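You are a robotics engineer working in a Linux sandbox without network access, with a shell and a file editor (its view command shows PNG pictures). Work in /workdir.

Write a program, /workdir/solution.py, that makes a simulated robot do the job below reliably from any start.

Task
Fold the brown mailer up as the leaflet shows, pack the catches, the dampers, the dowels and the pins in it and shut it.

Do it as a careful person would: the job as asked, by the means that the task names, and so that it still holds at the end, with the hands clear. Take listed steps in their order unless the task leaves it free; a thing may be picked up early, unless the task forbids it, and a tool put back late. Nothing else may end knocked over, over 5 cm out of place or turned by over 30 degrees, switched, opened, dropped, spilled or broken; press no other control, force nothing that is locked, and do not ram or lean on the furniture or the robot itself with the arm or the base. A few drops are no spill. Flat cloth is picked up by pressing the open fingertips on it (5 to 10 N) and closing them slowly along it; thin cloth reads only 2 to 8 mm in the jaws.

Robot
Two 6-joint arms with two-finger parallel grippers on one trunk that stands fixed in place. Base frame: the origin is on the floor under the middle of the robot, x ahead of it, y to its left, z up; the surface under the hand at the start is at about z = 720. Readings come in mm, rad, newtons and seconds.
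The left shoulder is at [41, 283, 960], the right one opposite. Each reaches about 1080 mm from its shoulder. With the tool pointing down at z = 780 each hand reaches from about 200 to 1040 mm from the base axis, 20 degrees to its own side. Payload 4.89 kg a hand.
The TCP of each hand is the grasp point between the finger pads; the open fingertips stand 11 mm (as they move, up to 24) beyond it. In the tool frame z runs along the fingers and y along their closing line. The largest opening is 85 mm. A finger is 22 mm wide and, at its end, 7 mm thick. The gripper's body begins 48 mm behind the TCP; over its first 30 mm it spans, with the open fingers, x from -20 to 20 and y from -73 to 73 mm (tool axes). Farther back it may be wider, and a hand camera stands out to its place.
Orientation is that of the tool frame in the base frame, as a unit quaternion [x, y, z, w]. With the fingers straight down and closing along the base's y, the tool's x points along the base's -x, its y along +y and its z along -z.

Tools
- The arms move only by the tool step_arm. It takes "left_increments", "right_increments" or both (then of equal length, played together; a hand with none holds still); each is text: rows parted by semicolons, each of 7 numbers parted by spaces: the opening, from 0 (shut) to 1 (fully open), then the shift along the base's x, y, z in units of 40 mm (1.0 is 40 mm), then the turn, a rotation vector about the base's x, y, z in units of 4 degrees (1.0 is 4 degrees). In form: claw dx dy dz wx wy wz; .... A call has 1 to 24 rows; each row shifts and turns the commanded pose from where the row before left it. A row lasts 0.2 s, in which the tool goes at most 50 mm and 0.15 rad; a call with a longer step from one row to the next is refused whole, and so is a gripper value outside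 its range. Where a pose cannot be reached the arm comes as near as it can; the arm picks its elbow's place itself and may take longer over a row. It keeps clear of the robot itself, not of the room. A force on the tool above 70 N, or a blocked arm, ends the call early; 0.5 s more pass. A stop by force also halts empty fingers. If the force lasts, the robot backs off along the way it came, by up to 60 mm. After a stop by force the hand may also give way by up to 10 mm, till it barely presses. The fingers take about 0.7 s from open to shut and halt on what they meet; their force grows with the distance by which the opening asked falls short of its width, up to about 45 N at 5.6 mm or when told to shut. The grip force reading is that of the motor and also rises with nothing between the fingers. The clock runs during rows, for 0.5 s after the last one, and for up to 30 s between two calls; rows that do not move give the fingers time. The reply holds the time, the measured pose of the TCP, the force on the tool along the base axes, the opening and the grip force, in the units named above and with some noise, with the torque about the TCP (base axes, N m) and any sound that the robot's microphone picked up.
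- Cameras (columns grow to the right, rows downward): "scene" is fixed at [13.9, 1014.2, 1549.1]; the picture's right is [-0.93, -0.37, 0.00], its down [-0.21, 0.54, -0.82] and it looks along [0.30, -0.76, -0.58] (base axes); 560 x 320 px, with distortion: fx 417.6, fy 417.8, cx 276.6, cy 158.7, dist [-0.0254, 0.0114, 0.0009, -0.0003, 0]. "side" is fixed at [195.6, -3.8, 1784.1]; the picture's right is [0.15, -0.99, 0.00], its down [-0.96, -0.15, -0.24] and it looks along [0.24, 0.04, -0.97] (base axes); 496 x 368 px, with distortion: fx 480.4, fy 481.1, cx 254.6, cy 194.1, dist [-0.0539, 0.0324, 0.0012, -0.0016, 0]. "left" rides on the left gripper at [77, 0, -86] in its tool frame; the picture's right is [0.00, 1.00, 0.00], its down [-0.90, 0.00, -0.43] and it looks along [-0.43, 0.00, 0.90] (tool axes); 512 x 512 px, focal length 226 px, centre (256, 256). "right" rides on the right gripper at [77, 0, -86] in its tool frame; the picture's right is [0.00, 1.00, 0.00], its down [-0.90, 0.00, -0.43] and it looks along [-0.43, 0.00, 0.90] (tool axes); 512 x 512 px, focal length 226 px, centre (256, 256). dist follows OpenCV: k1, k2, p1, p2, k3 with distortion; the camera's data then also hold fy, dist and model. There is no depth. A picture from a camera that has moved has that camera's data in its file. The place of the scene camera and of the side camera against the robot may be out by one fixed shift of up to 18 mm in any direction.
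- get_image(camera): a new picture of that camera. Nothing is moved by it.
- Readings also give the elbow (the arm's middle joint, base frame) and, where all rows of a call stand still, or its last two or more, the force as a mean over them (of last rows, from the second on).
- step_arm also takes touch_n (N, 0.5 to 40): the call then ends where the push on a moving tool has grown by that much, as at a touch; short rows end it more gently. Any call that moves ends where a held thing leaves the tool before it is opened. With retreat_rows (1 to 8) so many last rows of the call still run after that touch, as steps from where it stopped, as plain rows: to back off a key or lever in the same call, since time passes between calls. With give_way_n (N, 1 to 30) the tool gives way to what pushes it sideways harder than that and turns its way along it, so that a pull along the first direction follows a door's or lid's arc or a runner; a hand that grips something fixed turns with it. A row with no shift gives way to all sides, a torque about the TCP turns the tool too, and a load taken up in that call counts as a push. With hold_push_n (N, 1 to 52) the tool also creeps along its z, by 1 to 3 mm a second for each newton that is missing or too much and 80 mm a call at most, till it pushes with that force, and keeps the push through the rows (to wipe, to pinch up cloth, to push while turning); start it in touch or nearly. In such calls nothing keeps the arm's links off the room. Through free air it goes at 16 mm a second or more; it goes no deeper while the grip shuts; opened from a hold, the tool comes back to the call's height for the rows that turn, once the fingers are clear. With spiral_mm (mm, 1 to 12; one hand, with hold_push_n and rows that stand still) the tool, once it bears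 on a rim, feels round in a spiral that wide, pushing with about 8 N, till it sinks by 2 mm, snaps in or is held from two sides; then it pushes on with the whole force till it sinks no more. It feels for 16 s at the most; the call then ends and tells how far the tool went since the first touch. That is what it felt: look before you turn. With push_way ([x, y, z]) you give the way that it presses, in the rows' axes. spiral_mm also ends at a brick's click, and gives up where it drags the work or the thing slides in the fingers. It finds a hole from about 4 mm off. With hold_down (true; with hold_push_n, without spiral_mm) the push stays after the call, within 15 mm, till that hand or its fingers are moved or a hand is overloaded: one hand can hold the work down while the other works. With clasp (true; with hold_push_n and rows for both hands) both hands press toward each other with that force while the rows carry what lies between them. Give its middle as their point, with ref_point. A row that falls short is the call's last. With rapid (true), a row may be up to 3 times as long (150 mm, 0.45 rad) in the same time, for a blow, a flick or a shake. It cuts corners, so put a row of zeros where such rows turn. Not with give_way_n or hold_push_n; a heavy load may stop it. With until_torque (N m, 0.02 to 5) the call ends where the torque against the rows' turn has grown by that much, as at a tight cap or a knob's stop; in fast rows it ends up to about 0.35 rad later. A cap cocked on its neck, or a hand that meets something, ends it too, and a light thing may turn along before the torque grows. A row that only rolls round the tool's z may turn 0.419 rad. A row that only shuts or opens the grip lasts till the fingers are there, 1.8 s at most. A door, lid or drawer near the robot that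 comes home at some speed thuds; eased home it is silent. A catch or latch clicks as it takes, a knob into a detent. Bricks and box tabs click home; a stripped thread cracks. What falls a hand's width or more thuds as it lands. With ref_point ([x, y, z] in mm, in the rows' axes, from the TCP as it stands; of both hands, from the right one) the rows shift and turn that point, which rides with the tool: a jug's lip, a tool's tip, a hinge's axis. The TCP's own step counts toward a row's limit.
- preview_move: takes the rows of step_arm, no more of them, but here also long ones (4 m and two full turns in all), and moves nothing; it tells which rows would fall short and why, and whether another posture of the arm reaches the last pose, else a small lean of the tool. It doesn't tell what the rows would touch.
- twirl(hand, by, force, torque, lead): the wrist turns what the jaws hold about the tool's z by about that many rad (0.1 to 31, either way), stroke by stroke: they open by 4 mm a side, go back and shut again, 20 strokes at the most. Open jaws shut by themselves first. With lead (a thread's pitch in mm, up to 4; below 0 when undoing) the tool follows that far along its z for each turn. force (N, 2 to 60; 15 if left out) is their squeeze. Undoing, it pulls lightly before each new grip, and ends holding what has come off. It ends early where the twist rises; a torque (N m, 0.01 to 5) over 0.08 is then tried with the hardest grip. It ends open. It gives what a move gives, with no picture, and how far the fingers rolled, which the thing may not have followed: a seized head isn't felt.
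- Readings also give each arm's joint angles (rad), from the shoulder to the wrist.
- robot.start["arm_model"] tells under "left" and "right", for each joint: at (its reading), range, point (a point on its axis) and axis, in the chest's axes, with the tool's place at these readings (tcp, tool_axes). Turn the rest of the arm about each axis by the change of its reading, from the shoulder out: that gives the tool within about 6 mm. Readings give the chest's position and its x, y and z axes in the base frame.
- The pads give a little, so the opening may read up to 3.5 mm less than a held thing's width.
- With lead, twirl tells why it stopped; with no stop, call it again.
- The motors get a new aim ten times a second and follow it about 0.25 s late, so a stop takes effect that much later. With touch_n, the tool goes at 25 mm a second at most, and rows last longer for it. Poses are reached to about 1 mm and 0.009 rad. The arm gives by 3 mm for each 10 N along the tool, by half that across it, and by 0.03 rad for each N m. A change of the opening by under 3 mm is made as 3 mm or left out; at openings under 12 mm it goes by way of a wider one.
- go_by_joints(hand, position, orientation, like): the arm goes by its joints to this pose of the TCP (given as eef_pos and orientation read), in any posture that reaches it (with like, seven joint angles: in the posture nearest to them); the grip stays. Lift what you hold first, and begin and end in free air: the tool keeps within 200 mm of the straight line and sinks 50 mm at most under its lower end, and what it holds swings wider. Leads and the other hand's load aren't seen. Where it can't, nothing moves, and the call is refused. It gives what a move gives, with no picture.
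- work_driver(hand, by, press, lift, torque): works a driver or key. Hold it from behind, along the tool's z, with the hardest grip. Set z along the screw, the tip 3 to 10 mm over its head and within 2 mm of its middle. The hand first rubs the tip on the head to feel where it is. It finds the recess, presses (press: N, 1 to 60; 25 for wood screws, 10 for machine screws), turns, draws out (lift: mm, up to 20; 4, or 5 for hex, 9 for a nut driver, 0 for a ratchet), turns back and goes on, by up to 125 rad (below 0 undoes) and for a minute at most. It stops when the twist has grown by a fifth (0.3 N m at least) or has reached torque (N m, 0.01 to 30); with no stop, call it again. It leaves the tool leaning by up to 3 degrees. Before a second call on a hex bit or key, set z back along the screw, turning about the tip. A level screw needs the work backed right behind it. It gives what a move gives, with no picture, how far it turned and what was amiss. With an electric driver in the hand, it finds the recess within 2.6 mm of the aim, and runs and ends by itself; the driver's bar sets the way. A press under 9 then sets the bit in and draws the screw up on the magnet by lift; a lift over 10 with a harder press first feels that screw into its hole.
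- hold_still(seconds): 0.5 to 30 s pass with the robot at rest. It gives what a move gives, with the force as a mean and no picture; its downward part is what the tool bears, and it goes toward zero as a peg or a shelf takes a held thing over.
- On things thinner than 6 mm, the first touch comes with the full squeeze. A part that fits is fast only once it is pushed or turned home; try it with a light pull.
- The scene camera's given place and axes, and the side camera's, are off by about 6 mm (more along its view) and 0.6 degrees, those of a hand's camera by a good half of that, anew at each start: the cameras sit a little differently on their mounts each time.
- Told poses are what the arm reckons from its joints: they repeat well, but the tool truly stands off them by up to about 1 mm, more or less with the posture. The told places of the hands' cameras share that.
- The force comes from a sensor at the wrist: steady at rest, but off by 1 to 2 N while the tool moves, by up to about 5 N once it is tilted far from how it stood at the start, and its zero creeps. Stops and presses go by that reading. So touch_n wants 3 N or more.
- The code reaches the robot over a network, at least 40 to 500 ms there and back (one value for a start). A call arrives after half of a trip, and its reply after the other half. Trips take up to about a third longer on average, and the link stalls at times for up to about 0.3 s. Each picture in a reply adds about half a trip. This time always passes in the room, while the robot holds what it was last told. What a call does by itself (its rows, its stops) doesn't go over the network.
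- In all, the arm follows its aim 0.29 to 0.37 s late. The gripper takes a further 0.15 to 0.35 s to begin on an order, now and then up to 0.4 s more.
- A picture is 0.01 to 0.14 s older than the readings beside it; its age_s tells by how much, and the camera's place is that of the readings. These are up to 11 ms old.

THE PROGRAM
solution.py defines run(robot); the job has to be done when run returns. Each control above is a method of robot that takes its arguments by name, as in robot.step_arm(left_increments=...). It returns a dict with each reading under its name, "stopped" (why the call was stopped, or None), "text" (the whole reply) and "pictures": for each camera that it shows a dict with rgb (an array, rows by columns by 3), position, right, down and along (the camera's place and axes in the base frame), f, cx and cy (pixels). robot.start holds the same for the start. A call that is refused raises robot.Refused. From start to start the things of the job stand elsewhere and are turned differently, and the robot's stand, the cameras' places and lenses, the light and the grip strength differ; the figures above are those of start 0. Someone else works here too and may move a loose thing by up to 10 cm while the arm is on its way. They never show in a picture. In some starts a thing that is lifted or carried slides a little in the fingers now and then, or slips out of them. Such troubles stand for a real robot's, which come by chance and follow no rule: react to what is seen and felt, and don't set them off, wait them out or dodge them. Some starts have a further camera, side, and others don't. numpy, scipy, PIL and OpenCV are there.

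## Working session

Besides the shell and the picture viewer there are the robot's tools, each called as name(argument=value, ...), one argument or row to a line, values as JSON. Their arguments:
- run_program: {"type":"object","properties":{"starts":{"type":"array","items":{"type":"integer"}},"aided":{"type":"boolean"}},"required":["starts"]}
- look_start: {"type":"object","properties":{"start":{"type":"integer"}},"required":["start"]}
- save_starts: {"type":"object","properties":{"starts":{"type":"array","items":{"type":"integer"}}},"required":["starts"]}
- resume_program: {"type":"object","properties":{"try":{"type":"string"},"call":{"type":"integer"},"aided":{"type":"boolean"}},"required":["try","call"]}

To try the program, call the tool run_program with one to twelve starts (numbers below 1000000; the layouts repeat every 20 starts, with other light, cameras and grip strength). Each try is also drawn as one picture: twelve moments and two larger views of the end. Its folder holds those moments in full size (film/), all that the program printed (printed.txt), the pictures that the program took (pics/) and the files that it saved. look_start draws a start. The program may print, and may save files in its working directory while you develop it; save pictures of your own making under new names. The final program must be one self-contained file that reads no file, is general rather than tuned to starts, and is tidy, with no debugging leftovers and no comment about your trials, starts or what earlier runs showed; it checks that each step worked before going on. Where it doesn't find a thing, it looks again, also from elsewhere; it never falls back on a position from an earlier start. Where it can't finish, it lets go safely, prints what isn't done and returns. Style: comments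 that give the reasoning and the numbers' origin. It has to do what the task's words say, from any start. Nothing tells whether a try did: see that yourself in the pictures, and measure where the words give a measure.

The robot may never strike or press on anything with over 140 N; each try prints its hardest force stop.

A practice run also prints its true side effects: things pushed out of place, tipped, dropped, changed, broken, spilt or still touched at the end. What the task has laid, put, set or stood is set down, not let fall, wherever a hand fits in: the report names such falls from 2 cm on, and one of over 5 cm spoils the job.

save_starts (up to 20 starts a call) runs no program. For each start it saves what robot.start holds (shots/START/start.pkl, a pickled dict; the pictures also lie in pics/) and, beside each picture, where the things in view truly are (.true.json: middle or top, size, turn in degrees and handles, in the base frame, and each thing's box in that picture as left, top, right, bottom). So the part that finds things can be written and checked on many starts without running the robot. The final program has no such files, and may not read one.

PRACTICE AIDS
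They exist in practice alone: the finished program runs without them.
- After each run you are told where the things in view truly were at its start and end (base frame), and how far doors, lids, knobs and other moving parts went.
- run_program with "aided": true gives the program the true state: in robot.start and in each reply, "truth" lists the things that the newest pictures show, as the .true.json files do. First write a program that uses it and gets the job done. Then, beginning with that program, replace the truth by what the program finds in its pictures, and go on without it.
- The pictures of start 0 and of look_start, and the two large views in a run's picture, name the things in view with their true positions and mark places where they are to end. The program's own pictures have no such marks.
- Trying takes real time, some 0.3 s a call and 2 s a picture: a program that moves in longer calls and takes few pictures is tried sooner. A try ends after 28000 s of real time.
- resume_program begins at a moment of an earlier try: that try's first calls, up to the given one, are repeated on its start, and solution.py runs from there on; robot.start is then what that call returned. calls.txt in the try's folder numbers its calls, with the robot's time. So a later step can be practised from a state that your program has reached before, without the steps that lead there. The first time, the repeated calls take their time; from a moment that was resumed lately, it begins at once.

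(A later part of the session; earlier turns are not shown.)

View /tmp/v.png

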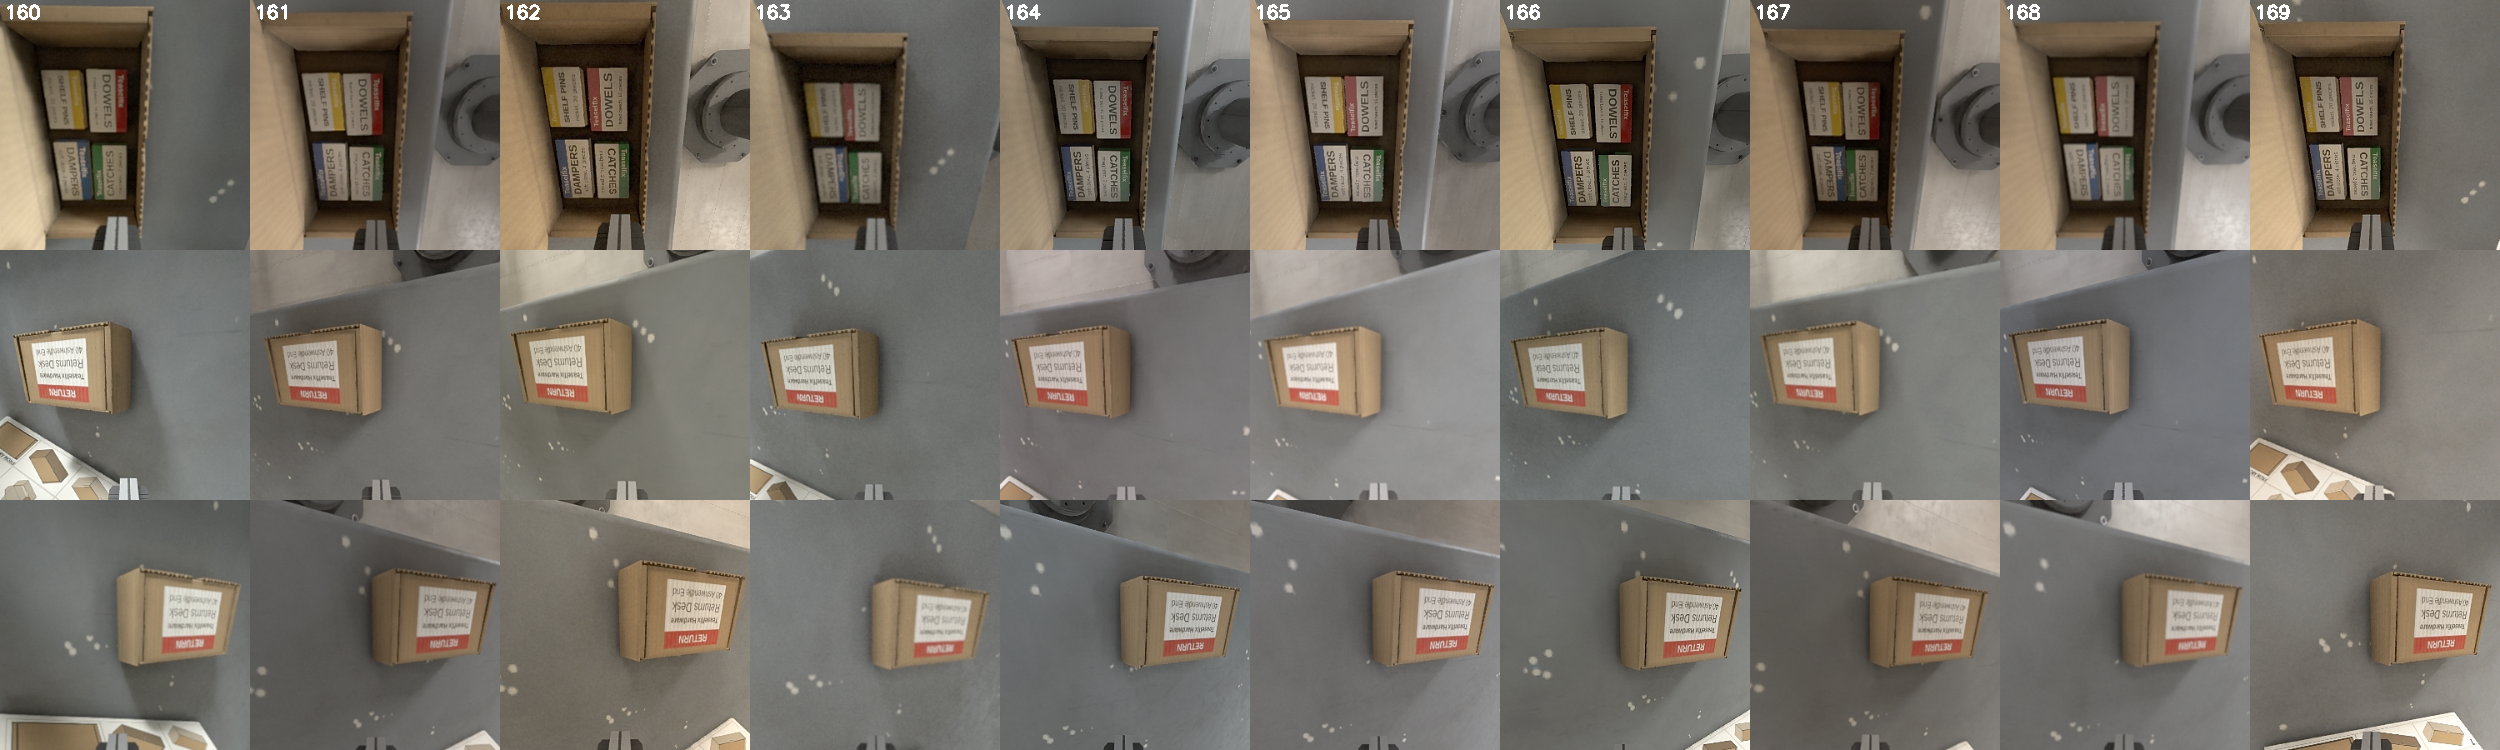

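run_program(
  starts=[170,171,172,173,174,175,176,177,178,179],
)

```text
start 170: the program ran to its end; ended at 813 s after 283 calls; force stops 0; side effects: none; picture: runs/124_start170/film.png
truly, at the start (base frame, mm): brown mailer middle [555.0, 110.0, 721.0], turned -120.0 degrees; catches middle [816.0, 227.0, 729.0], turned 131.0 degrees; brown mailer inside top [558.0, 108.0, 723.0], turned -120.0 degrees; dampers middle [476.0, 379.0, 729.0], turned 97.0 degrees; dowels middle [687.0, -183.0, 729.0], turned 16.0 degrees; pins middle [575.0, -169.0, 729.0], turned 33.0 degrees; brown mailer right back ear middle [564.0, -33.0, 721.0], turned to 0.0 degrees (shut 90.0, open 0.0); brown mailer left front ear middle [545.0, 253.0, 721.0], turned to -0.0 degrees (shut 90.0, open 0.0); brown mailer right lid wing middle [641.0, -64.0, 721.0], turned to 0.0 degrees (shut 90.0, open 0.0); brown mailer right inner wall middle [461.0, -52.0, 721.0], turned to 0.0 degrees (shut 90.0, open 0.0); brown mailer right wall top middle [476.0, -26.0, 721.0], turned to 0.0 degrees (shut 90.0, open 0.0); brown mailer right outer wall middle [491.0, 1.0, 721.0], turned to -0.0 degrees (shut 90.0, open 0.0); brown mailer left wall top middle [633.0, 246.0, 721.0], turned to 0.0 degrees (shut 90.0, open 0.0); brown mailer left outer wall middle [618.0, 219.0, 721.0], turned to -0.0 degrees (shut 90.0, open 0.0); brown mailer left inner wall middle [649.0, 272.0, 721.0], turned to 0.0 degrees (shut 90.0, open 0.0); brown mailer front wall middle [484.0, 151.0, 721.0], turned to 0.0 degrees (shut 90.0, open 0.0)
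truly, at the end (base frame, mm): brown mailer middle [506.0, -4.0, 721.0], turned -90.0 degrees; catches middle [487.0, 32.0, 732.0], turned 90.0 degrees; brown mailer inside top [510.0, -4.0, 723.0], turned -90.0 degrees; dampers middle [530.0, 30.0, 732.0], turned 90.0 degrees; dowels middle [487.0, -44.0, 732.0], turned 90.0 degrees; pins middle [530.0, -46.0, 732.0], turned 90.0 degrees; brown mailer right wall top middle [506.0, -99.0, 777.0], turned to 87.1 degrees (shut 90.0, open 0.0); brown mailer left wall top middle [506.0, 92.0, 776.0], turned to 92.6 degrees (shut 90.0, open 0.0); brown mailer right back ear middle [536.0, -99.0, 747.0], turned to 89.5 degrees (shut 90.0, open 0.0); brown mailer left back ear middle [536.0, 91.0, 747.0], turned to 89.5 degrees (shut 90.0, open 0.0); brown mailer right outer wall middle [506.0, -102.0, 749.0], turned to 89.5 degrees (shut 90.0, open 0.0); brown mailer left outer wall middle [506.0, 95.0, 749.0], turned to 89.5 degrees (shut 90.0, open 0.0); brown mailer right lid wing middle [507.0, -89.0, 755.0], turned to 94.7 degrees (shut 90.0, open 0.0); brown mailer right inner wall middle [506.0, -95.0, 750.0], turned to 92.1 degrees (shut 90.0, open 0.0); brown mailer left lid wing middle [506.0, 82.0, 755.0], turned to 93.8 degrees (shut 90.0, open 0.0); brown mailer left inner wall middle [506.0, 88.0, 749.0], turned to 86.6 degrees (shut 90.0, open 0.0)
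truly, parts that move: brown mailer right back ear turns from 90 (shut) to 0 (open) degrees: 0 at the start, -0.1 to 161.9 on the way, 89.5 at the end; brown mailer left front ear turns from 90 (shut) to 0 (open) degrees: -0 at the start, -0.5 to 165.6 on the way, 89.5 at the end; brown mailer right lid wing turns from 90 (shut) to 0 (open) degrees: 0 at the start, 0 to 172 on the way, 94.7 at the end; brown mailer right inner wall turns from 90 (shut) to 0 (open) degrees: 0 at the start, 0 to 110 on the way, 92.1 at the end; brown mailer right wall top turns from 90 (shut) to 0 (open) degrees: 0 at the start, 0 to 98.7 on the way, 87.1 at the end; brown mailer right outer wall turns from 90 (shut) to 0 (open) degrees: -0 at the start, -0.4 to 90.5 on the way, 89.5 at the end; brown mailer left wall top turns from 90 (shut) to 0 (open) degrees: 0 at the start, 0 to 98.9 on the way, 92.6 at the end; brown mailer left outer wall turns from 90 (shut) to 0 (open) degrees: -0 at the start, -0.1 to 90.5 on the way, 89.5 at the end
The mailer is folded, packed and shut.

start 171: the program ran to its end; ended at 782 s after 280 calls; force stops 0; side effects: none; picture: runs/124_start171/film.png
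truly, at the start (base frame, mm): brown mailer middle [598.0, 119.0, 721.0], turned -126.0 degrees; catches middle [508.0, 366.0, 729.0], turned -99.0 degrees; brown mailer inside top [601.0, 117.0, 723.0], turned -126.0 degrees; dampers middle [618.0, 402.0, 729.0], turned -135.0 degrees; dowels middle [493.0, -136.0, 729.0], turned 93.0 degrees; pins middle [561.0, -262.0, 729.0], turned 94.0 degrees; brown mailer left front ear middle [603.0, 262.0, 721.0], turned to -0.0 degrees (shut 90.0, open 0.0); brown mailer front wall middle [532.0, 167.0, 721.0], turned to 0.0 degrees (shut 90.0, open 0.0); brown mailer left outer wall middle [672.0, 221.0, 721.0], turned to -0.0 degrees (shut 90.0, open 0.0); brown mailer left wall top middle [690.0, 246.0, 721.0], turned to 0.0 degrees (shut 90.0, open 0.0); brown mailer left inner wall middle [708.0, 271.0, 721.0], turned to 0.0 degrees (shut 90.0, open 0.0); brown mailer right back ear middle [593.0, -24.0, 721.0], turned to 0.0 degrees (shut 90.0, open 0.0); brown mailer right inner wall middle [488.0, -32.0, 721.0], turned to 0.0 degrees (shut 90.0, open 0.0); brown mailer right wall top middle [506.0, -7.0, 721.0], turned to 0.0 degrees (shut 90.0, open 0.0); brown mailer right outer wall middle [524.0, 17.0, 721.0], turned to -0.0 degrees (shut 90.0, open 0.0); brown mailer right lid wing middle [666.0, -63.0, 721.0], turned to 0.0 degrees (shut 90.0, open 0.0)
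truly, at the end (base frame, mm): brown mailer middle [548.0, -3.0, 721.0], turned -90.0 degrees; catches middle [530.0, 30.0, 732.0], turned -89.0 degrees; brown mailer inside top [552.0, -3.0, 723.0], turned -90.0 degrees; dampers middle [571.0, 29.0, 732.0], turned -90.0 degrees; dowels middle [529.0, -44.0, 732.0], turned 90.0 degrees; pins middle [573.0, -46.0, 732.0], turned 90.0 degrees; brown mailer right wall top middle [549.0, -98.0, 777.0], turned to 86.4 degrees (shut 90.0, open 0.0); brown mailer left wall top middle [548.0, 92.0, 777.0], turned to 89.6 degrees (shut 90.0, open 0.0); brown mailer right back ear middle [579.0, -98.0, 747.0], turned to 89.5 degrees (shut 90.0, open 0.0); brown mailer left back ear middle [578.0, 92.0, 747.0], turned to 89.5 degrees (shut 90.0, open 0.0); brown mailer right outer wall middle [549.0, -102.0, 749.0], turned to 89.5 degrees (shut 90.0, open 0.0); brown mailer left outer wall middle [548.0, 95.0, 749.0], turned to 89.5 degrees (shut 90.0, open 0.0); brown mailer right lid wing middle [549.0, -89.0, 755.0], turned to 92.6 degrees (shut 90.0, open 0.0); brown mailer left lid wing middle [548.0, 82.0, 755.0], turned to 94.4 degrees (shut 90.0, open 0.0); brown mailer right inner wall middle [549.0, -95.0, 750.0], turned to 92.8 degrees (shut 90.0, open 0.0); brown mailer left inner wall middle [548.0, 88.0, 750.0], turned to 89.7 degrees (shut 90.0, open 0.0)
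truly, parts that move: brown mailer left front ear turns from 90 (shut) to 0 (open) degrees: -0 at the start, -0.3 to 167.2 on the way, 89.5 at the end; brown mailer front wall turns from 90 (shut) to 0 (open) degrees: 0 at the start, -0.6 to 99.4 on the way, 89.1 at the end; brown mailer left outer wall turns from 90 (shut) to 0 (open) degrees: -0 at the start, -0.3 to 90.5 on the way, 89.5 at the end; brown mailer left wall top turns from 90 (shut) to 0 (open) degrees: 0 at the start, 0 to 96.5 on the way, 89.6 at the end; brown mailer left inner wall turns from 90 (shut) to 0 (open) degrees: 0 at the start, 0 to 108.6 on the way, 89.7 at the end; brown mailer right back ear turns from 90 (shut) to 0 (open) degrees: 0 at the start, -0.2 to 163.9 on the way, 89.5 at the end; brown mailer right inner wall turns from 90 (shut) to 0 (open) degrees: 0 at the start, 0 to 109.7 on the way, 92.8 at the end; brown mailer right wall top turns from 90 (shut) to 0 (open) degrees: 0 at the start, 0 to 98.9 on the way, 86.4 at the end
The mailer is folded, packed and shut.

start 172: the program ran to its end; ended at 836 s after 290 calls; force stops 0; side effects: none; picture: runs/124_start172/film.png
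truly, at the start (base frame, mm): brown mailer middle [611.0, -15.0, 721.0], turned -150.0 degrees; catches middle [594.0, 239.0, 729.0], turned -106.0 degrees; brown mailer inside top [613.0, -18.0, 723.0], turned -150.0 degrees; dampers middle [602.0, 359.0, 729.0], turned 73.0 degrees; dowels middle [710.0, -419.0, 729.0], turned -111.0 degrees; pins middle [501.0, -247.0, 729.0], turned 111.0 degrees; brown mailer left front ear middle [675.0, 113.0, 721.0], turned to -0.0 degrees (shut 90.0, open 0.0); brown mailer right lid wing middle [599.0, -209.0, 721.0], turned to 0.0 degrees (shut 90.0, open 0.0); brown mailer front wall middle [571.0, 56.0, 721.0], turned to 0.0 degrees (shut 90.0, open 0.0); brown mailer tuck flap middle [729.0, -221.0, 721.0], turned to -0.0 degrees (shut 90.0, open 0.0); brown mailer left wall top middle [748.0, 63.0, 721.0], turned to 0.0 degrees (shut 90.0, open 0.0); brown mailer left outer wall middle [721.0, 48.0, 721.0], turned to -0.0 degrees (shut 90.0, open 0.0); brown mailer left inner wall middle [774.0, 78.0, 721.0], turned to 0.0 degrees (shut 90.0, open 0.0); brown mailer lid middle [691.0, -155.0, 721.0], turned to -0.0 degrees (shut 90.0, open 0.0); brown mailer right back ear middle [548.0, -143.0, 721.0], turned to 0.0 degrees (shut 90.0, open 0.0); brown mailer left back ear middle [754.0, -26.0, 721.0], turned to 0.0 degrees (shut 90.0, open 0.0)
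truly, at the end (base frame, mm): brown mailer middle [556.0, 0.0, 721.0], turned -88.0 degrees; catches middle [536.0, 34.0, 732.0], turned -88.0 degrees; brown mailer inside top [560.0, 0.0, 723.0], turned -88.0 degrees; dampers middle [578.0, 33.0, 732.0], turned 91.0 degrees; dowels middle [538.0, -42.0, 732.0], turned -89.0 degrees; pins middle [581.0, -43.0, 732.0], turned 91.0 degrees; brown mailer left wall top middle [553.0, 95.0, 776.0], turned to 92.8 degrees (shut 90.0, open 0.0); brown mailer right wall top middle [559.0, -96.0, 777.0], turned to 86.1 degrees (shut 90.0, open 0.0); brown mailer left back ear middle [583.0, 96.0, 747.0], turned to 89.5 degrees (shut 90.0, open 0.0); brown mailer right back ear middle [589.0, -95.0, 747.0], turned to 89.5 degrees (shut 90.0, open 0.0); brown mailer left outer wall middle [553.0, 98.0, 749.0], turned to 89.5 degrees (shut 90.0, open 0.0); brown mailer left lid wing middle [554.0, 86.0, 754.0], turned to 92.3 degrees (shut 90.0, open 0.0); brown mailer right outer wall middle [559.0, -99.0, 749.0], turned to 89.5 degrees (shut 90.0, open 0.0); brown mailer left inner wall middle [553.0, 91.0, 749.0], turned to 86.5 degrees (shut 90.0, open 0.0); brown mailer right lid wing middle [559.0, -87.0, 754.0], turned to 92.1 degrees (shut 90.0, open 0.0); brown mailer right inner wall middle [559.0, -92.0, 750.0], turned to 93.1 degrees (shut 90.0, open 0.0)
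truly, parts that move: brown mailer left front ear turns from 90 (shut) to 0 (open) degrees: -0 at the start, -0.1 to 166.8 on the way, 89.5 at the end; brown mailer right lid wing turns from 90 (shut) to 0 (open) degrees: 0 at the start, 0 to 172 on the way, 92.1 at the end; brown mailer front wall turns from 90 (shut) to 0 (open) degrees: 0 at the start, -0.7 to 93.6 on the way, 89.1 at the end; brown mailer tuck flap turns from 90 (shut) to 0 (open) degrees: -0 at the start, -0.8 to 112.7 on the way, 88.6 at the end; brown mailer left wall top turns from 90 (shut) to 0 (open) degrees: 0 at the start, 0 to 94.1 on the way, 92.8 at the end; brown mailer left outer wall turns from 90 (shut) to 0 (open) degrees: -0 at the start, -0.3 to 90.5 on the way, 89.5 at the end; brown mailer left inner wall turns from 90 (shut) to 0 (open) degrees: 0 at the start, 0 to 109.9 on the way, 86.5 at the end; brown mailer lid turns from 90 (shut) to 0 (open) degrees: -0 at the start, -1.3 to 91 on the way, 91 at the end
The mailer is folded, packed and shut.

start 173: the program ran to its end; ended at 765 s after 289 calls; force stops 0; side effects: none; picture: runs/124_start173/film.png
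truly, at the start (base frame, mm): brown mailer middle [580.0, 91.0, 721.0], turned -87.0 degrees; catches middle [541.0, 448.0, 729.0], turned 121.0 degrees; brown mailer inside top [584.0, 91.0, 723.0], turned -87.0 degrees; dampers middle [685.0, 297.0, 729.0], turned 63.0 degrees; dowels middle [486.0, -141.0, 729.0], turned 131.0 degrees; pins middle [677.0, -207.0, 729.0], turned 136.0 degrees; brown mailer right inner wall middle [589.0, -96.0, 721.0], turned to 0.0 degrees (shut 90.0, open 0.0); brown mailer right wall top middle [588.0, -66.0, 721.0], turned to 0.0 degrees (shut 90.0, open 0.0); brown mailer right outer wall middle [586.0, -35.0, 721.0], turned to -0.0 degrees (shut 90.0, open 0.0); brown mailer right back ear middle [666.0, -24.0, 721.0], turned to 0.0 degrees (shut 90.0, open 0.0); brown mailer left inner wall middle [571.0, 278.0, 721.0], turned to 0.0 degrees (shut 90.0, open 0.0); brown mailer right front ear middle [506.0, -31.0, 721.0], turned to -0.0 degrees (shut 90.0, open 0.0); brown mailer left wall top middle [573.0, 248.0, 721.0], turned to 0.0 degrees (shut 90.0, open 0.0); brown mailer left back ear middle [655.0, 213.0, 721.0], turned to 0.0 degrees (shut 90.0, open 0.0); brown mailer left outer wall middle [574.0, 217.0, 721.0], turned to -0.0 degrees (shut 90.0, open 0.0); brown mailer right lid wing middle [748.0, -8.0, 721.0], turned to 0.0 degrees (shut 90.0, open 0.0)
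truly, at the end (base frame, mm): brown mailer middle [508.0, 0.0, 721.0], turned -89.0 degrees; catches middle [489.0, 34.0, 732.0], turned 91.0 degrees; brown mailer inside top [512.0, 0.0, 723.0], turned -89.0 degrees; dampers middle [530.0, 34.0, 732.0], turned 91.0 degrees; dowels middle [490.0, -42.0, 732.0], turned 91.0 degrees; pins middle [532.0, -42.0, 732.0], turned 92.0 degrees; brown mailer right wall top middle [510.0, -96.0, 777.0], turned to 89.1 degrees (shut 90.0, open 0.0); brown mailer left wall top middle [507.0, 95.0, 776.0], turned to 92.8 degrees (shut 90.0, open 0.0); brown mailer right back ear middle [539.0, -95.0, 747.0], turned to 89.5 degrees (shut 90.0, open 0.0); brown mailer left back ear middle [537.0, 95.0, 747.0], turned to 89.5 degrees (shut 90.0, open 0.0); brown mailer right outer wall middle [510.0, -99.0, 749.0], turned to 89.5 degrees (shut 90.0, open 0.0); brown mailer left outer wall middle [507.0, 98.0, 749.0], turned to 89.5 degrees (shut 90.0, open 0.0); brown mailer right lid wing middle [510.0, -86.0, 755.0], turned to 93.0 degrees (shut 90.0, open 0.0); brown mailer left lid wing middle [507.0, 86.0, 755.0], turned to 91.5 degrees (shut 90.0, open 0.0); brown mailer right inner wall middle [510.0, -92.0, 750.0], turned to 90.1 degrees (shut 90.0, open 0.0); brown mailer left inner wall middle [507.0, 91.0, 749.0], turned to 86.5 degrees (shut 90.0, open 0.0)
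truly, parts that move: brown mailer right inner wall turns from 90 (shut) to 0 (open) degrees: 0 at the start, 0 to 109.8 on the way, 90.1 at the end; brown mailer right wall top turns from 90 (shut) to 0 (open) degrees: 0 at the start, 0 to 99 on the way, 89.1 at the end; brown mailer right outer wall turns from 90 (shut) to 0 (open) degrees: -0 at the start, -0.1 to 90.5 on the way, 89.5 at the end; brown mailer right back ear turns from 90 (shut) to 0 (open) degrees: 0 at the start, -0.1 to 163.1 on the way, 89.5 at the end; brown mailer left inner wall turns from 90 (shut) to 0 (open) degrees: 0 at the start, 0 to 109.1 on the way, 86.5 at the end; brown mailer right front ear turns from 90 (shut) to 0 (open) degrees: -0 at the start, -0.4 to 165.5 on the way, 89.5 at the end; brown mailer left wall top turns from 90 (shut) to 0 (open) degrees: 0 at the start, 0 to 99 on the way, 92.8 at the end; brown mailer left back ear turns from 90 (shut) to 0 (open) degrees: 0 at the start, 0 to 166.4 on the way, 89.5 at the end
The mailer is folded, packed and shut.

start 174: the program ran to its end; ended at 732 s after 243 calls; force stops 0; side effects: none; picture: runs/124_start174/film.png
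truly, at the start (base frame, mm): brown mailer middle [490.0, 51.0, 721.0], turned 32.0 degrees; catches middle [653.0, 255.0, 729.0], turned -97.0 degrees; brown mailer inside top [488.0, 55.0, 723.0], turned 32.0 degrees; dampers middle [553.0, 400.0, 729.0], turned 102.0 degrees; dowels middle [391.0, -332.0, 729.0], turned -75.0 degrees; pins middle [543.0, -248.0, 729.0], turned -6.0 degrees; brown mailer right lid wing middle [496.0, 245.0, 721.0], turned to 0.0 degrees (shut 90.0, open 0.0); mailer leaflet middle [844.0, -23.0, 853.0], turned -90.0 degrees; brown mailer right back ear middle [549.0, 182.0, 721.0], turned to 0.0 degrees (shut 90.0, open 0.0); brown mailer right inner wall middle [649.0, 150.0, 721.0], turned to 0.0 degrees (shut 90.0, open 0.0); brown mailer right wall top middle [624.0, 134.0, 721.0], turned to 0.0 degrees (shut 90.0, open 0.0); brown mailer right outer wall middle [597.0, 117.0, 721.0], turned to -0.0 degrees (shut 90.0, open 0.0); brown mailer front wall middle [533.0, -18.0, 721.0], turned to 0.0 degrees (shut 90.0, open 0.0); brown mailer left front ear middle [432.0, -79.0, 721.0], turned to -0.0 degrees (shut 90.0, open 0.0); brown mailer tuck flap middle [365.0, 253.0, 721.0], turned to -0.0 degrees (shut 90.0, open 0.0); brown mailer lid middle [405.0, 188.0, 721.0], turned to -0.0 degrees (shut 90.0, open 0.0)
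truly, at the end (base frame, mm): brown mailer middle [477.0, -1.0, 721.0], turned -90.0 degrees; catches middle [659.0, 287.0, 729.0], turned -90.0 degrees; brown mailer inside top [481.0, -1.0, 723.0], turned -90.0 degrees; dampers middle [553.0, 400.0, 729.0], turned 102.0 degrees; dowels middle [459.0, -413.0, 729.0], turned -90.0 degrees; pins middle [579.0, -333.0, 729.0], turned -90.0 degrees; brown mailer tuck flap middle [540.0, -1.0, 905.0], turned to -1.0 degrees (shut 90.0, open 0.0); brown mailer left lid wing middle [536.0, 106.0, 830.0], turned to 0.1 degrees (shut 90.0, open 0.0); brown mailer lid middle [536.0, -1.0, 829.0], turned to 0.5 degrees (shut 90.0, open 0.0); brown mailer right lid wing middle [536.0, -108.0, 830.0], turned to 0.1 degrees (shut 90.0, open 0.0); brown mailer right wall top middle [477.0, -96.0, 777.0], turned to 87.4 degrees (shut 90.0, open 0.0); brown mailer left front ear middle [447.0, 95.0, 748.0], turned to 87.7 degrees (shut 90.0, open 0.0); brown mailer right front ear middle [447.0, -96.0, 748.0], turned to 89.5 degrees (shut 90.0, open 0.0); brown mailer left back ear middle [512.0, 105.0, 749.0], turned to 61.8 degrees (shut 90.0, open 0.0); brown mailer front wall middle [423.0, -1.0, 749.0], turned to 90.0 degrees (shut 90.0, open 0.0); brown mailer right inner wall middle [477.0, -92.0, 750.0], turned to 91.9 degrees (shut 90.0, open 0.0)
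truly, parts that move: brown mailer right lid wing turns from 90 (shut) to 0 (open) degrees: 0 at the start, 0 to 0.1 on the way, 0.1 at the end; brown mailer right back ear turns from 90 (shut) to 0 (open) degrees: 0 at the start, -0.2 to 163.2 on the way, 89.4 at the end; brown mailer right inner wall turns from 90 (shut) to 0 (open) degrees: 0 at the start, 0 to 109.9 on the way, 91.9 at the end; brown mailer right wall top turns from 90 (shut) to 0 (open) degrees: 0 at the start, 0 to 99.1 on the way, 87.4 at the end; brown mailer right outer wall turns from 90 (shut) to 0 (open) degrees: -0 at the start, -0.2 to 90.5 on the way, 89.5 at the end; brown mailer front wall turns from 90 (shut) to 0 (open) degrees: 0 at the start, -0.8 to 103.6 on the way, 90 at the end; brown mailer left front ear turns from 90 (shut) to 0 (open) degrees: -0 at the start, -0 to 167.3 on the way, 87.7 at the end; brown mailer tuck flap turns from 90 (shut) to 0 (open) degrees: -0 at the start, -2.6 to 0.1 on the way, -1 at the end
locking the sides: the inner wall has not come down
locking the sides: the inner wall has not come down
locking the sides: the inner wall has not come down
locking the sides: the inner wall has not come down
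locking the sides: the inner wall has not come down
Not done: locking the sides, packing the catches, packing the dampers, packing the dowels, packing the pins, folding the wings and the flap, shutting the lid

start 175: the program ran to its end; ended at 784 s after 285 calls; force stops 0; side effects: none; picture: runs/124_start175/film.png
truly, at the start (base frame, mm): brown mailer middle [435.0, 15.0, 721.0], turned -97.0 degrees; catches middle [494.0, 334.0, 729.0], turned -6.0 degrees; brown mailer inside top [439.0, 14.0, 723.0], turned -97.0 degrees; dampers middle [599.0, 290.0, 729.0], turned 107.0 degrees; dowels middle [502.0, -266.0, 729.0], turned 2.0 degrees; pins middle [390.0, -317.0, 729.0], turned -91.0 degrees; brown mailer left inner wall middle [457.0, 200.0, 721.0], turned to 0.0 degrees (shut 90.0, open 0.0); brown mailer right back ear middle [500.0, -113.0, 721.0], turned to 0.0 degrees (shut 90.0, open 0.0); brown mailer left wall top middle [454.0, 170.0, 721.0], turned to 0.0 degrees (shut 90.0, open 0.0); brown mailer right lid wing middle [583.0, -111.0, 721.0], turned to 0.0 degrees (shut 90.0, open 0.0); brown mailer left back ear middle [529.0, 123.0, 721.0], turned to 0.0 degrees (shut 90.0, open 0.0); brown mailer left lid wing middle [609.0, 101.0, 721.0], turned to 0.0 degrees (shut 90.0, open 0.0); brown mailer left outer wall middle [450.0, 140.0, 721.0], turned to -0.0 degrees (shut 90.0, open 0.0); brown mailer right wall top middle [416.0, -141.0, 721.0], turned to 0.0 degrees (shut 90.0, open 0.0); brown mailer right inner wall middle [412.0, -171.0, 721.0], turned to 0.0 degrees (shut 90.0, open 0.0); brown mailer right outer wall middle [420.0, -111.0, 721.0], turned to -0.0 degrees (shut 90.0, open 0.0)
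truly, at the end (base frame, mm): brown mailer middle [485.0, -1.0, 721.0], turned -90.0 degrees; catches middle [466.0, 34.0, 732.0], turned -90.0 degrees; brown mailer inside top [489.0, -1.0, 723.0], turned -90.0 degrees; dampers middle [509.0, 33.0, 732.0], turned 90.0 degrees; dowels middle [465.0, -42.0, 732.0], turned 91.0 degrees; pins middle [509.0, -43.0, 732.0], turned -90.0 degrees; brown mailer right wall top middle [485.0, -96.0, 777.0], turned to 86.7 degrees (shut 90.0, open 0.0); brown mailer left wall top middle [485.0, 94.0, 777.0], turned to 88.6 degrees (shut 90.0, open 0.0); brown mailer right back ear middle [515.0, -96.0, 747.0], turned to 89.5 degrees (shut 90.0, open 0.0); brown mailer left back ear middle [514.0, 94.0, 747.0], turned to 89.5 degrees (shut 90.0, open 0.0); brown mailer right outer wall middle [485.0, -99.0, 749.0], turned to 89.5 degrees (shut 90.0, open 0.0); brown mailer left outer wall middle [485.0, 98.0, 749.0], turned to 89.5 degrees (shut 90.0, open 0.0); brown mailer right lid wing middle [485.0, -86.0, 756.0], turned to 94.2 degrees (shut 90.0, open 0.0); brown mailer left lid wing middle [484.0, 85.0, 756.0], turned to 92.4 degrees (shut 90.0, open 0.0); brown mailer right inner wall middle [485.0, -92.0, 750.0], turned to 92.5 degrees (shut 90.0, open 0.0); brown mailer left inner wall middle [485.0, 91.0, 750.0], turned to 90.7 degrees (shut 90.0, open 0.0)
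truly, parts that move: brown mailer left inner wall turns from 90 (shut) to 0 (open) degrees: 0 at the start, 0 to 108.5 on the way, 90.7 at the end; brown mailer right back ear turns from 90 (shut) to 0 (open) degrees: 0 at the start, -0.2 to 162.4 on the way, 89.5 at the end; brown mailer left wall top turns from 90 (shut) to 0 (open) degrees: 0 at the start, 0 to 99.1 on the way, 88.6 at the end; brown mailer right lid wing turns from 90 (shut) to 0 (open) degrees: 0 at the start, 0 to 172 on the way, 94.2 at the end; brown mailer left back ear turns from 90 (shut) to 0 (open) degrees: 0 at the start, 0 to 163.7 on the way, 89.5 at the end; brown mailer left lid wing turns from 90 (shut) to 0 (open) degrees: 0 at the start, 0 to 170.5 on the way, 92.4 at the end; brown mailer left outer wall turns from 90 (shut) to 0 (open) degrees: -0 at the start, -0.2 to 90.5 on the way, 89.5 at the end; brown mailer right wall top turns from 90 (shut) to 0 (open) degrees: 0 at the start, 0 to 99.3 on the way, 86.7 at the end
The mailer is folded, packed and shut.

start 176: the program ran to its end; ended at 770 s after 278 calls; force stops 0; side effects: none; picture: runs/124_start176/film.png
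truly, at the start (base frame, mm): brown mailer middle [559.0, 10.0, 721.0], turned -37.0 degrees; catches middle [546.0, 341.0, 729.0], turned -102.0 degrees; brown mailer inside top [561.0, 14.0, 723.0], turned -37.0 degrees; dampers middle [450.0, 293.0, 729.0], turned 59.0 degrees; dowels middle [597.0, -386.0, 729.0], turned 50.0 degrees; pins middle [458.0, -285.0, 729.0], turned 98.0 degrees; brown mailer left lid wing middle [571.0, 204.0, 721.0], turned to 0.0 degrees (shut 90.0, open 0.0); brown mailer left back ear middle [512.0, 146.0, 721.0], turned to 0.0 degrees (shut 90.0, open 0.0); brown mailer left outer wall middle [458.0, 86.0, 721.0], turned to -0.0 degrees (shut 90.0, open 0.0); brown mailer left wall top middle [433.0, 105.0, 721.0], turned to 0.0 degrees (shut 90.0, open 0.0); brown mailer left inner wall middle [409.0, 123.0, 721.0], turned to 0.0 degrees (shut 90.0, open 0.0); brown mailer lid middle [656.0, 139.0, 721.0], turned to -0.0 degrees (shut 90.0, open 0.0); brown mailer back wall middle [608.0, 76.0, 721.0], turned to -0.0 degrees (shut 90.0, open 0.0); brown mailer tuck flap middle [702.0, 200.0, 721.0], turned to -0.0 degrees (shut 90.0, open 0.0); brown mailer left front ear middle [416.0, 18.0, 721.0], turned to -0.0 degrees (shut 90.0, open 0.0); brown mailer right front ear middle [605.0, -125.0, 721.0], turned to -0.0 degrees (shut 90.0, open 0.0)
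truly, at the end (base frame, mm): brown mailer middle [497.0, 2.0, 721.0], turned -90.0 degrees; catches middle [477.0, 37.0, 732.0], turned -90.0 degrees; brown mailer inside top [501.0, 2.0, 723.0], turned -90.0 degrees; dampers middle [520.0, 35.0, 732.0], turned 90.0 degrees; dowels middle [477.0, -38.0, 732.0], turned 89.0 degrees; pins middle [521.0, -40.0, 732.0], turned 89.0 degrees; brown mailer right wall top middle [497.0, -93.0, 777.0], turned to 86.9 degrees (shut 90.0, open 0.0); brown mailer left wall top middle [498.0, 97.0, 776.0], turned to 91.8 degrees (shut 90.0, open 0.0); brown mailer right back ear middle [527.0, -93.0, 747.0], turned to 89.5 degrees (shut 90.0, open 0.0); brown mailer left back ear middle [527.0, 97.0, 747.0], turned to 89.5 degrees (shut 90.0, open 0.0); brown mailer right outer wall middle [497.0, -96.0, 749.0], turned to 89.5 degrees (shut 90.0, open 0.0); brown mailer left outer wall middle [498.0, 101.0, 749.0], turned to 89.5 degrees (shut 90.0, open 0.0); brown mailer left lid wing middle [498.0, 88.0, 755.0], turned to 92.3 degrees (shut 90.0, open 0.0); brown mailer right lid wing middle [497.0, -84.0, 755.0], turned to 93.8 degrees (shut 90.0, open 0.0); brown mailer right inner wall middle [497.0, -89.0, 750.0], turned to 92.4 degrees (shut 90.0, open 0.0); brown mailer left inner wall middle [498.0, 93.0, 749.0], turned to 87.4 degrees (shut 90.0, open 0.0)
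truly, parts that move: brown mailer left lid wing turns from 90 (shut) to 0 (open) degrees: 0 at the start, 0 to 169.7 on the way, 92.3 at the end; brown mailer left back ear turns from 90 (shut) to 0 (open) degrees: 0 at the start, 0 to 164.2 on the way, 89.5 at the end; brown mailer left outer wall turns from 90 (shut) to 0 (open) degrees: -0 at the start, -0.3 to 90.5 on the way, 89.5 at the end; brown mailer left wall top turns from 90 (shut) to 0 (open) degrees: 0 at the start, 0 to 99.1 on the way, 91.8 at the end; brown mailer left inner wall turns from 90 (shut) to 0 (open) degrees: 0 at the start, 0 to 99.3 on the way, 87.4 at the end; brown mailer lid turns from 90 (shut) to 0 (open) degrees: -0 at the start, -1.5 to 90.5 on the way, 90.5 at the end; brown mailer back wall turns from 90 (shut) to 0 (open) degrees: -0 at the start, -0 to 135.1 on the way, 91.2 at the end; brown mailer tuck flap turns from 90 (shut) to 0 (open) degrees: -0 at the start, -1.5 to 110.9 on the way, 89 at the end
The mailer is folded, packed and shut.

start 177: the program ran to its end; ended at 750 s after 280 calls; force stops 0; side effects: none; picture: runs/124_start177/film.png
truly, at the start (base frame, mm): brown mailer middle [491.0, -11.0, 721.0], turned -71.0 degrees; catches middle [522.0, 333.0, 729.0], turned -180.0 degrees; brown mailer inside top [495.0, -10.0, 723.0], turned -71.0 degrees; dampers middle [439.0, 423.0, 729.0], turned -17.0 degrees; dowels middle [385.0, -286.0, 729.0], turned 106.0 degrees; pins middle [616.0, -252.0, 729.0], turned 153.0 degrees; brown mailer right inner wall middle [553.0, -188.0, 721.0], turned to 0.0 degrees (shut 90.0, open 0.0); brown mailer right wall top middle [543.0, -159.0, 721.0], turned to 0.0 degrees (shut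 90.0, open 0.0); brown mailer right back ear middle [606.0, -96.0, 721.0], turned to 0.0 degrees (shut 90.0, open 0.0); brown mailer right outer wall middle [533.0, -130.0, 721.0], turned to -0.0 degrees (shut 90.0, open 0.0); brown mailer right lid wing middle [680.0, -58.0, 721.0], turned to 0.0 degrees (shut 90.0, open 0.0); brown mailer right front ear middle [455.0, -149.0, 721.0], turned to -0.0 degrees (shut 90.0, open 0.0); brown mailer left lid wing middle [609.0, 144.0, 721.0], turned to 0.0 degrees (shut 90.0, open 0.0); brown mailer left back ear middle [528.0, 127.0, 721.0], turned to 0.0 degrees (shut 90.0, open 0.0); brown mailer left inner wall middle [429.0, 166.0, 721.0], turned to 0.0 degrees (shut 90.0, open 0.0); brown mailer left wall top middle [439.0, 137.0, 721.0], turned to 0.0 degrees (shut 90.0, open 0.0)
truly, at the end (base frame, mm): brown mailer middle [483.0, 2.0, 721.0], turned -90.0 degrees; catches middle [464.0, 37.0, 732.0], turned -90.0 degrees; brown mailer inside top [487.0, 2.0, 723.0], turned -90.0 degrees; dampers middle [506.0, 37.0, 732.0], turned -89.0 degrees; dowels middle [465.0, -38.0, 732.0], turned 90.0 degrees; pins middle [506.0, -39.0, 732.0], turned 90.0 degrees; brown mailer left wall top middle [483.0, 98.0, 777.0], turned to 90.2 degrees (shut 90.0, open 0.0); brown mailer right wall top middle [484.0, -93.0, 777.0], turned to 86.8 degrees (shut 90.0, open 0.0); brown mailer left back ear middle [512.0, 98.0, 747.0], turned to 89.5 degrees (shut 90.0, open 0.0); brown mailer left outer wall middle [483.0, 101.0, 749.0], turned to 89.5 degrees (shut 90.0, open 0.0); brown mailer right back ear middle [514.0, -93.0, 747.0], turned to 89.5 degrees (shut 90.0, open 0.0); brown mailer left lid wing middle [483.0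, 88.0, 755.0], turned to 92.9 degrees (shut 90.0, open 0.0); brown mailer left inner wall middle [483.0, 94.0, 749.0], turned to 89.1 degrees (shut 90.0, open 0.0); brown mailer right outer wall middle [484.0, -96.0, 749.0], turned to 89.5 degrees (shut 90.0, open 0.0); brown mailer right lid wing middle [484.0, -84.0, 755.0], turned to 92.4 degrees (shut 90.0, open 0.0); brown mailer right inner wall middle [484.0, -89.0, 750.0], turned to 92.5 degrees (shut 90.0, open 0.0)
truly, parts that move: brown mailer right inner wall turns from 90 (shut) to 0 (open) degrees: 0 at the start, 0 to 108.3 on the way, 92.5 at the end; brown mailer right wall top turns from 90 (shut) to 0 (open) degrees: 0 at the start, 0 to 98.9 on the way, 86.8 at the end; brown mailer right back ear turns from 90 (shut) to 0 (open) degrees: 0 at the start, 0 to 163.4 on the way, 89.5 at the end; brown mailer right outer wall turns from 90 (shut) to 0 (open) degrees: -0 at the start, -0.2 to 90.5 on the way, 89.5 at the end; brown mailer right lid wing turns from 90 (shut) to 0 (open) degrees: 0 at the start, 0 to 172 on the way, 92.4 at the end; brown mailer right front ear turns from 90 (shut) to 0 (open) degrees: -0 at the start, -0.3 to 167 on the way, 89.5 at the end; brown mailer left lid wing turns from 90 (shut) to 0 (open) degrees: 0 at the start, 0 to 169.1 on the way, 92.9 at the end; brown mailer left back ear turns from 90 (shut) to 0 (open) degrees: 0 at the start, 0 to 163.6 on the way, 89.5 at the end
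The mailer is folded, packed and shut.

start 178: the program ran to its end; ended at 795 s after 285 calls; force stops 0; side effects: none; picture: runs/124_start178/film.png
truly, at the start (base frame, mm): brown mailer middle [569.0, -86.0, 721.0], turned -62.0 degrees; catches middle [635.0, 340.0, 729.0], turned -1.0 degrees; brown mailer inside top [573.0, -84.0, 723.0], turned -62.0 degrees; dampers middle [503.0, 265.0, 729.0], turned -18.0 degrees; dowels middle [680.0, -351.0, 729.0], turned -172.0 degrees; pins middle [519.0, -343.0, 729.0], turned 161.0 degrees; brown mailer right inner wall middle [656.0, -252.0, 721.0], turned to 0.0 degrees (shut 90.0, open 0.0); brown mailer right wall top middle [642.0, -225.0, 721.0], turned to 0.0 degrees (shut 90.0, open 0.0); brown mailer left lid wing middle [664.0, 84.0, 721.0], turned to 0.0 degrees (shut 90.0, open 0.0); brown mailer right outer wall middle [628.0, -198.0, 721.0], turned to -0.0 degrees (shut 90.0, open 0.0); brown mailer right front ear middle [553.0, -228.0, 721.0], turned to -0.0 degrees (shut 90.0, open 0.0); brown mailer right back ear middle [695.0, -154.0, 721.0], turned to 0.0 degrees (shut 90.0, open 0.0); brown mailer tuck flap middle [780.0, 24.0, 721.0], turned to -0.0 degrees (shut 90.0, open 0.0); brown mailer left back ear middle [585.0, 56.0, 721.0], turned to 0.0 degrees (shut 90.0, open 0.0); brown mailer lid middle [712.0, -11.0, 721.0], turned to -0.0 degrees (shut 90.0, open 0.0); brown mailer right lid wing middle [763.0, -106.0, 721.0], turned to 0.0 degrees (shut 90.0, open 0.0)
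truly, at the end (base frame, mm): brown mailer middle [554.0, 4.0, 721.0], turned -88.0 degrees; catches middle [534.0, 39.0, 732.0], turned -89.0 degrees; brown mailer inside top [558.0, 5.0, 723.0], turned -88.0 degrees; dampers middle [578.0, 39.0, 732.0], turned -88.0 degrees; dowels middle [537.0, -36.0, 732.0], turned -89.0 degrees; pins middle [579.0, -37.0, 732.0], turned 93.0 degrees; brown mailer right wall top middle [557.0, -91.0, 777.0], turned to 87.2 degrees (shut 90.0, open 0.0); brown mailer left wall top middle [551.0, 100.0, 777.0], turned to 88.3 degrees (shut 90.0, open 0.0); brown mailer right back ear middle [587.0, -90.0, 747.0], turned to 89.5 degrees (shut 90.0, open 0.0); brown mailer left back ear middle [581.0, 100.0, 747.0], turned to 89.5 degrees (shut 90.0, open 0.0); brown mailer right outer wall middle [557.0, -94.0, 749.0], turned to 89.5 degrees (shut 90.0, open 0.0); brown mailer left outer wall middle [551.0, 103.0, 749.0], turned to 89.5 degrees (shut 90.0, open 0.0); brown mailer right lid wing middle [557.0, -82.0, 755.0], turned to 92.7 degrees (shut 90.0, open 0.0); brown mailer right inner wall middle [557.0, -87.0, 750.0], turned to 92.1 degrees (shut 90.0, open 0.0); brown mailer left lid wing middle [551.0, 90.0, 755.0], turned to 93.3 degrees (shut 90.0, open 0.0); brown mailer left inner wall middle [551.0, 96.0, 750.0], turned to 91.0 degrees (shut 90.0, open 0.0)
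truly, parts that move: brown mailer right inner wall turns from 90 (shut) to 0 (open) degrees: 0 at the start, 0 to 109 on the way, 92.1 at the end; brown mailer right wall top turns from 90 (shut) to 0 (open) degrees: 0 at the start, 0 to 98.9 on the way, 87.2 at the end; brown mailer left lid wing turns from 90 (shut) to 0 (open) degrees: 0 at the start, 0 to 168.5 on the way, 93.3 at the end; brown mailer right outer wall turns from 90 (shut) to 0 (open) degrees: -0 at the start, -0.4 to 90.5 on the way, 89.5 at the end; brown mailer right front ear turns from 90 (shut) to 0 (open) degrees: -0 at the start, -0.4 to 164.9 on the way, 89.5 at the end; brown mailer right back ear turns from 90 (shut) to 0 (open) degrees: 0 at the start, -0.2 to 162.8 on the way, 89.5 at the end; brown mailer tuck flap turns from 90 (shut) to 0 (open) degrees: -0 at the start, -1.5 to 111.9 on the way, 89.3 at the end; brown mailer left back ear turns from 90 (shut) to 0 (open) degrees: 0 at the start, 0 to 165.1 on the way, 89.5 at the end
The mailer is folded, packed and shut.

start 179: the program ran to its end; ended at 901 s after 299 calls; force stops 0; side effects: none; picture: runs/124_start179/film.png
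truly, at the start (base frame, mm): brown mailer middle [472.0, -94.0, 721.0], turned 20.0 degrees; catches middle [391.0, 368.0, 729.0], turned -116.0 degrees; brown mailer inside top [471.0, -90.0, 723.0], turned 20.0 degrees; dampers middle [525.0, 344.0, 729.0], turned -27.0 degrees; dowels middle [534.0, -358.0, 729.0], turned 105.0 degrees; pins middle [357.0, -382.0, 729.0], turned 144.0 degrees; brown mailer front wall middle [500.0, -170.0, 721.0], turned to 0.0 degrees (shut 90.0, open 0.0); brown mailer right lid wing middle [517.0, 95.0, 721.0], turned to 0.0 degrees (shut 90.0, open 0.0); brown mailer right front ear middle [611.0, -129.0, 721.0], turned to -0.0 degrees (shut 90.0, open 0.0); brown mailer tuck flap middle [390.0, 129.0, 721.0], turned to -0.0 degrees (shut 90.0, open 0.0); brown mailer right back ear middle [556.0, 22.0, 721.0], turned to 0.0 degrees (shut 90.0, open 0.0); brown mailer left front ear middle [388.0, -210.0, 721.0], turned to -0.0 degrees (shut 90.0, open 0.0); brown mailer lid middle [417.0, 58.0, 721.0], turned to -0.0 degrees (shut 90.0, open 0.0); brown mailer right outer wall middle [590.0, -51.0, 721.0], turned to -0.0 degrees (shut 90.0, open 0.0); brown mailer right wall top middle [619.0, -40.0, 721.0], turned to 0.0 degrees (shut 90.0, open 0.0); brown mailer back wall middle [444.0, -17.0, 721.0], turned to -0.0 degrees (shut 90.0, open 0.0)
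truly, at the end (base frame, mm): brown mailer middle [486.0, 7.0, 721.0], turned -88.0 degrees; catches middle [464.0, 42.0, 732.0], turned -88.0 degrees; brown mailer inside top [490.0, 7.0, 723.0], turned -88.0 degrees; dampers middle [508.0, 41.0, 732.0], turned -88.0 degrees; dowels middle [468.0, -34.0, 732.0], turned 92.0 degrees; pins middle [510.0, -34.0, 732.0], turned 92.0 degrees; brown mailer right wall top middle [490.0, -88.0, 777.0], turned to 87.8 degrees (shut 90.0, open 0.0); brown mailer left wall top middle [483.0, 102.0, 776.0], turned to 91.7 degrees (shut 90.0, open 0.0); brown mailer right back ear middle [520.0, -87.0, 747.0], turned to 89.5 degrees (shut 90.0, open 0.0); brown mailer left back ear middle [512.0, 103.0, 747.0], turned to 89.5 degrees (shut 90.0, open 0.0); brown mailer right outer wall middle [490.0, -91.0, 749.0], turned to 89.5 degrees (shut 90.0, open 0.0); brown mailer left outer wall middle [483.0, 106.0, 749.0], turned to 89.5 degrees (shut 90.0, open 0.0); brown mailer right lid wing middle [490.0, -79.0, 755.0], turned to 92.7 degrees (shut 90.0, open 0.0); brown mailer left lid wing middle [483.0, 93.0, 755.0], turned to 92.5 degrees (shut 90.0, open 0.0); brown mailer right inner wall middle [490.0, -84.0, 750.0], turned to 91.4 degrees (shut 90.0, open 0.0); brown mailer left inner wall middle [483.0, 99.0, 749.0], turned to 87.5 degrees (shut 90.0, open 0.0)
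truly, parts that move: brown mailer front wall turns from 90 (shut) to 0 (open) degrees: 0 at the start, -0.7 to 94.6 on the way, 89.1 at the end; brown mailer right lid wing turns from 90 (shut) to 0 (open) degrees: 0 at the start, 0 to 172 on the way, 92.7 at the end; brown mailer right front ear turns from 90 (shut) to 0 (open) degrees: -0 at the start, -0.4 to 164.3 on the way, 89.5 at the end; brown mailer tuck flap turns from 90 (shut) to 0 (open) degrees: -0 at the start, -1.3 to 113.5 on the way, 89 at the end; brown mailer right back ear turns from 90 (shut) to 0 (open) degrees: 0 at the start, -0.2 to 161.3 on the way, 89.5 at the end; brown mailer left front ear turns from 90 (shut) to 0 (open) degrees: -0 at the start, -0.3 to 164 on the way, 89.5 at the end; brown mailer lid turns from 90 (shut) to 0 (open) degrees: -0 at the start, -1.4 to 90.5 on the way, 90.5 at the end; brown mailer right outer wall turns from 90 (shut) to 0 (open) degrees: -0 at the start, -0.3 to 90.5 on the way, 89.5 at the end
The mailer is folded, packed and shut.
```

```bash
cd /workdir; d=runs/124_start174; ls $d $d/pics | tr '\n' ' ' | cut -c1-1500; echo; cat dev/pp.py; awk 'NR>=85' $d/calls.txt | cut -c1-110 | grep -nE "get_image" | awk '{print $1,$2,$3,$4,$5}' | tr '\n' ';' | cut -c1-2500
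```

```text
runs/124_start174: calls.txt film film.png pics printed.txt solution.py  runs/124_start174/pics: 000_left.json 000_left.png 000_right.json 000_right.png 000_scene.json 000_scene.png 000_side.json 000_side.png 002_left.json 002_left.png 003_right.json 003_right.png 006_left.json 006_left.png 007_right.json 007_right.png 011_left.json 011_left.png 012_right.json 012_right.png 015_right.json 015_right.png 027_left.json 027_left.png 041_right.json 041_right.png 054_left.json 054_left.png 055_right.json 055_right.png 058_left.json 058_left.png 059_right.json 059_right.png 064_left.json 064_left.png 065_right.json 065_right.png 070_left.json 070_left.png 071_right.json 071_right.png 079_left.json 079_left.png 080_right.json 080_right.png 122_left.json 122_left.png 130_left.json 130_left.png 134_left.json 134_left.png 135_right.json 135_right.png 145_right.json 145_right.png 154_right.json 154_right.png 159_left.json 159_left.png 160_right.json 160_right.png 171_left.json 171_left.png 183_right.json 183_right.png 210_right.json 210_right.png 214_left.json 214_left.png 215_right.json 215_right.png 231_left.json 231_left.png 232_right.json 232_right.png 247_left.json 247_left.png 248_right.json 248_right.png 262_left.json 262_left.png 263_right.json 263_right.png 278_left.json 278_left.png 279_right.json 279_right.png 

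import sys,cv2,numpy as np
d='/workdir/runs/'+sys.argv[1]+'/pics/'; import glob
ims=[]
for k in sys.argv[2:]:
    i=np.clip(255*(cv2.imread(glob.glob(d+k+'_*.png')[0])[10:370,76:436]/255.)**.7,0,255).astype('u1'); cv2.putText(i,k,(4,18),0,.6,(255,255,255),2); ims.append(i)
while len(ims)%4 and len(ims)>4: ims.append(0*ims[0])
cv2.imwrite('/tmp/w.png',np.vstack([np.hstack(ims[k:k+4]) for k in range(0,len(ims),4)]))
10:94 238.8 s get_image ;16:100 261.8 s get_image ;20:104 270.9 s get_image ;21:105 271.2 s get_image ;29:113 303.6 s get_image ;37:121 322.3 s get_image ;41:125 332.6 s get_image ;42:126 332.9 s get_image ;52:136 360.4 s get_image ;62:146 388.3 s get_image ;86:170 471.6 s get_image ;90:174 481.4 s get_image ;91:175 481.7 s get_image ;105:189 537.9 s get_image ;106:190 538.1 s get_image ;119:203 587.1 s get_image ;120:204 587.4 s get_image ;133:217 636.9 s get_image ;134:218 637.2 s get_image ;147:231 686.8 s get_image ;148:232 687.0 s get_image ;
```

```bash
cd /workdir; python3 dev/pp.py 124_start174 122 134 135 145 154 160 171 183 210 214 215 278; sed -n '147,176p' runs/124_start174/calls.txt | cut -c1-150
```

```text
147 390.7 s step_arm
148 396.9 s step_arm
149 402.6 s step_arm
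150 404.1 s step_arm
151 407.5 s step_arm
152 409.9 s step_arm
153 415.5 s step_arm
154 426.6 s step_arm
155 427.9 s step_arm
156 430.5 s step_arm
157 434.5 s step_arm
158 439.2 s step_arm
159 442.0 s step_arm
160 445.6 s step_arm
161 449.0 s step_arm
162 452.2 s step_arm
163 455.8 s step_arm
164 459.4 s step_arm
165 460.8 s step_arm
166 463.1 s step_arm
167 466.8 s step_arm
168 468.3 s step_arm
169 471.5 s step_arm
170 471.6 s get_image
171 474.5 s step_arm
172 479.1 s step_arm
173 481.3 s step_arm
174 481.4 s get_image
175 481.7 s get_image
176 486.2 s step_arm
```

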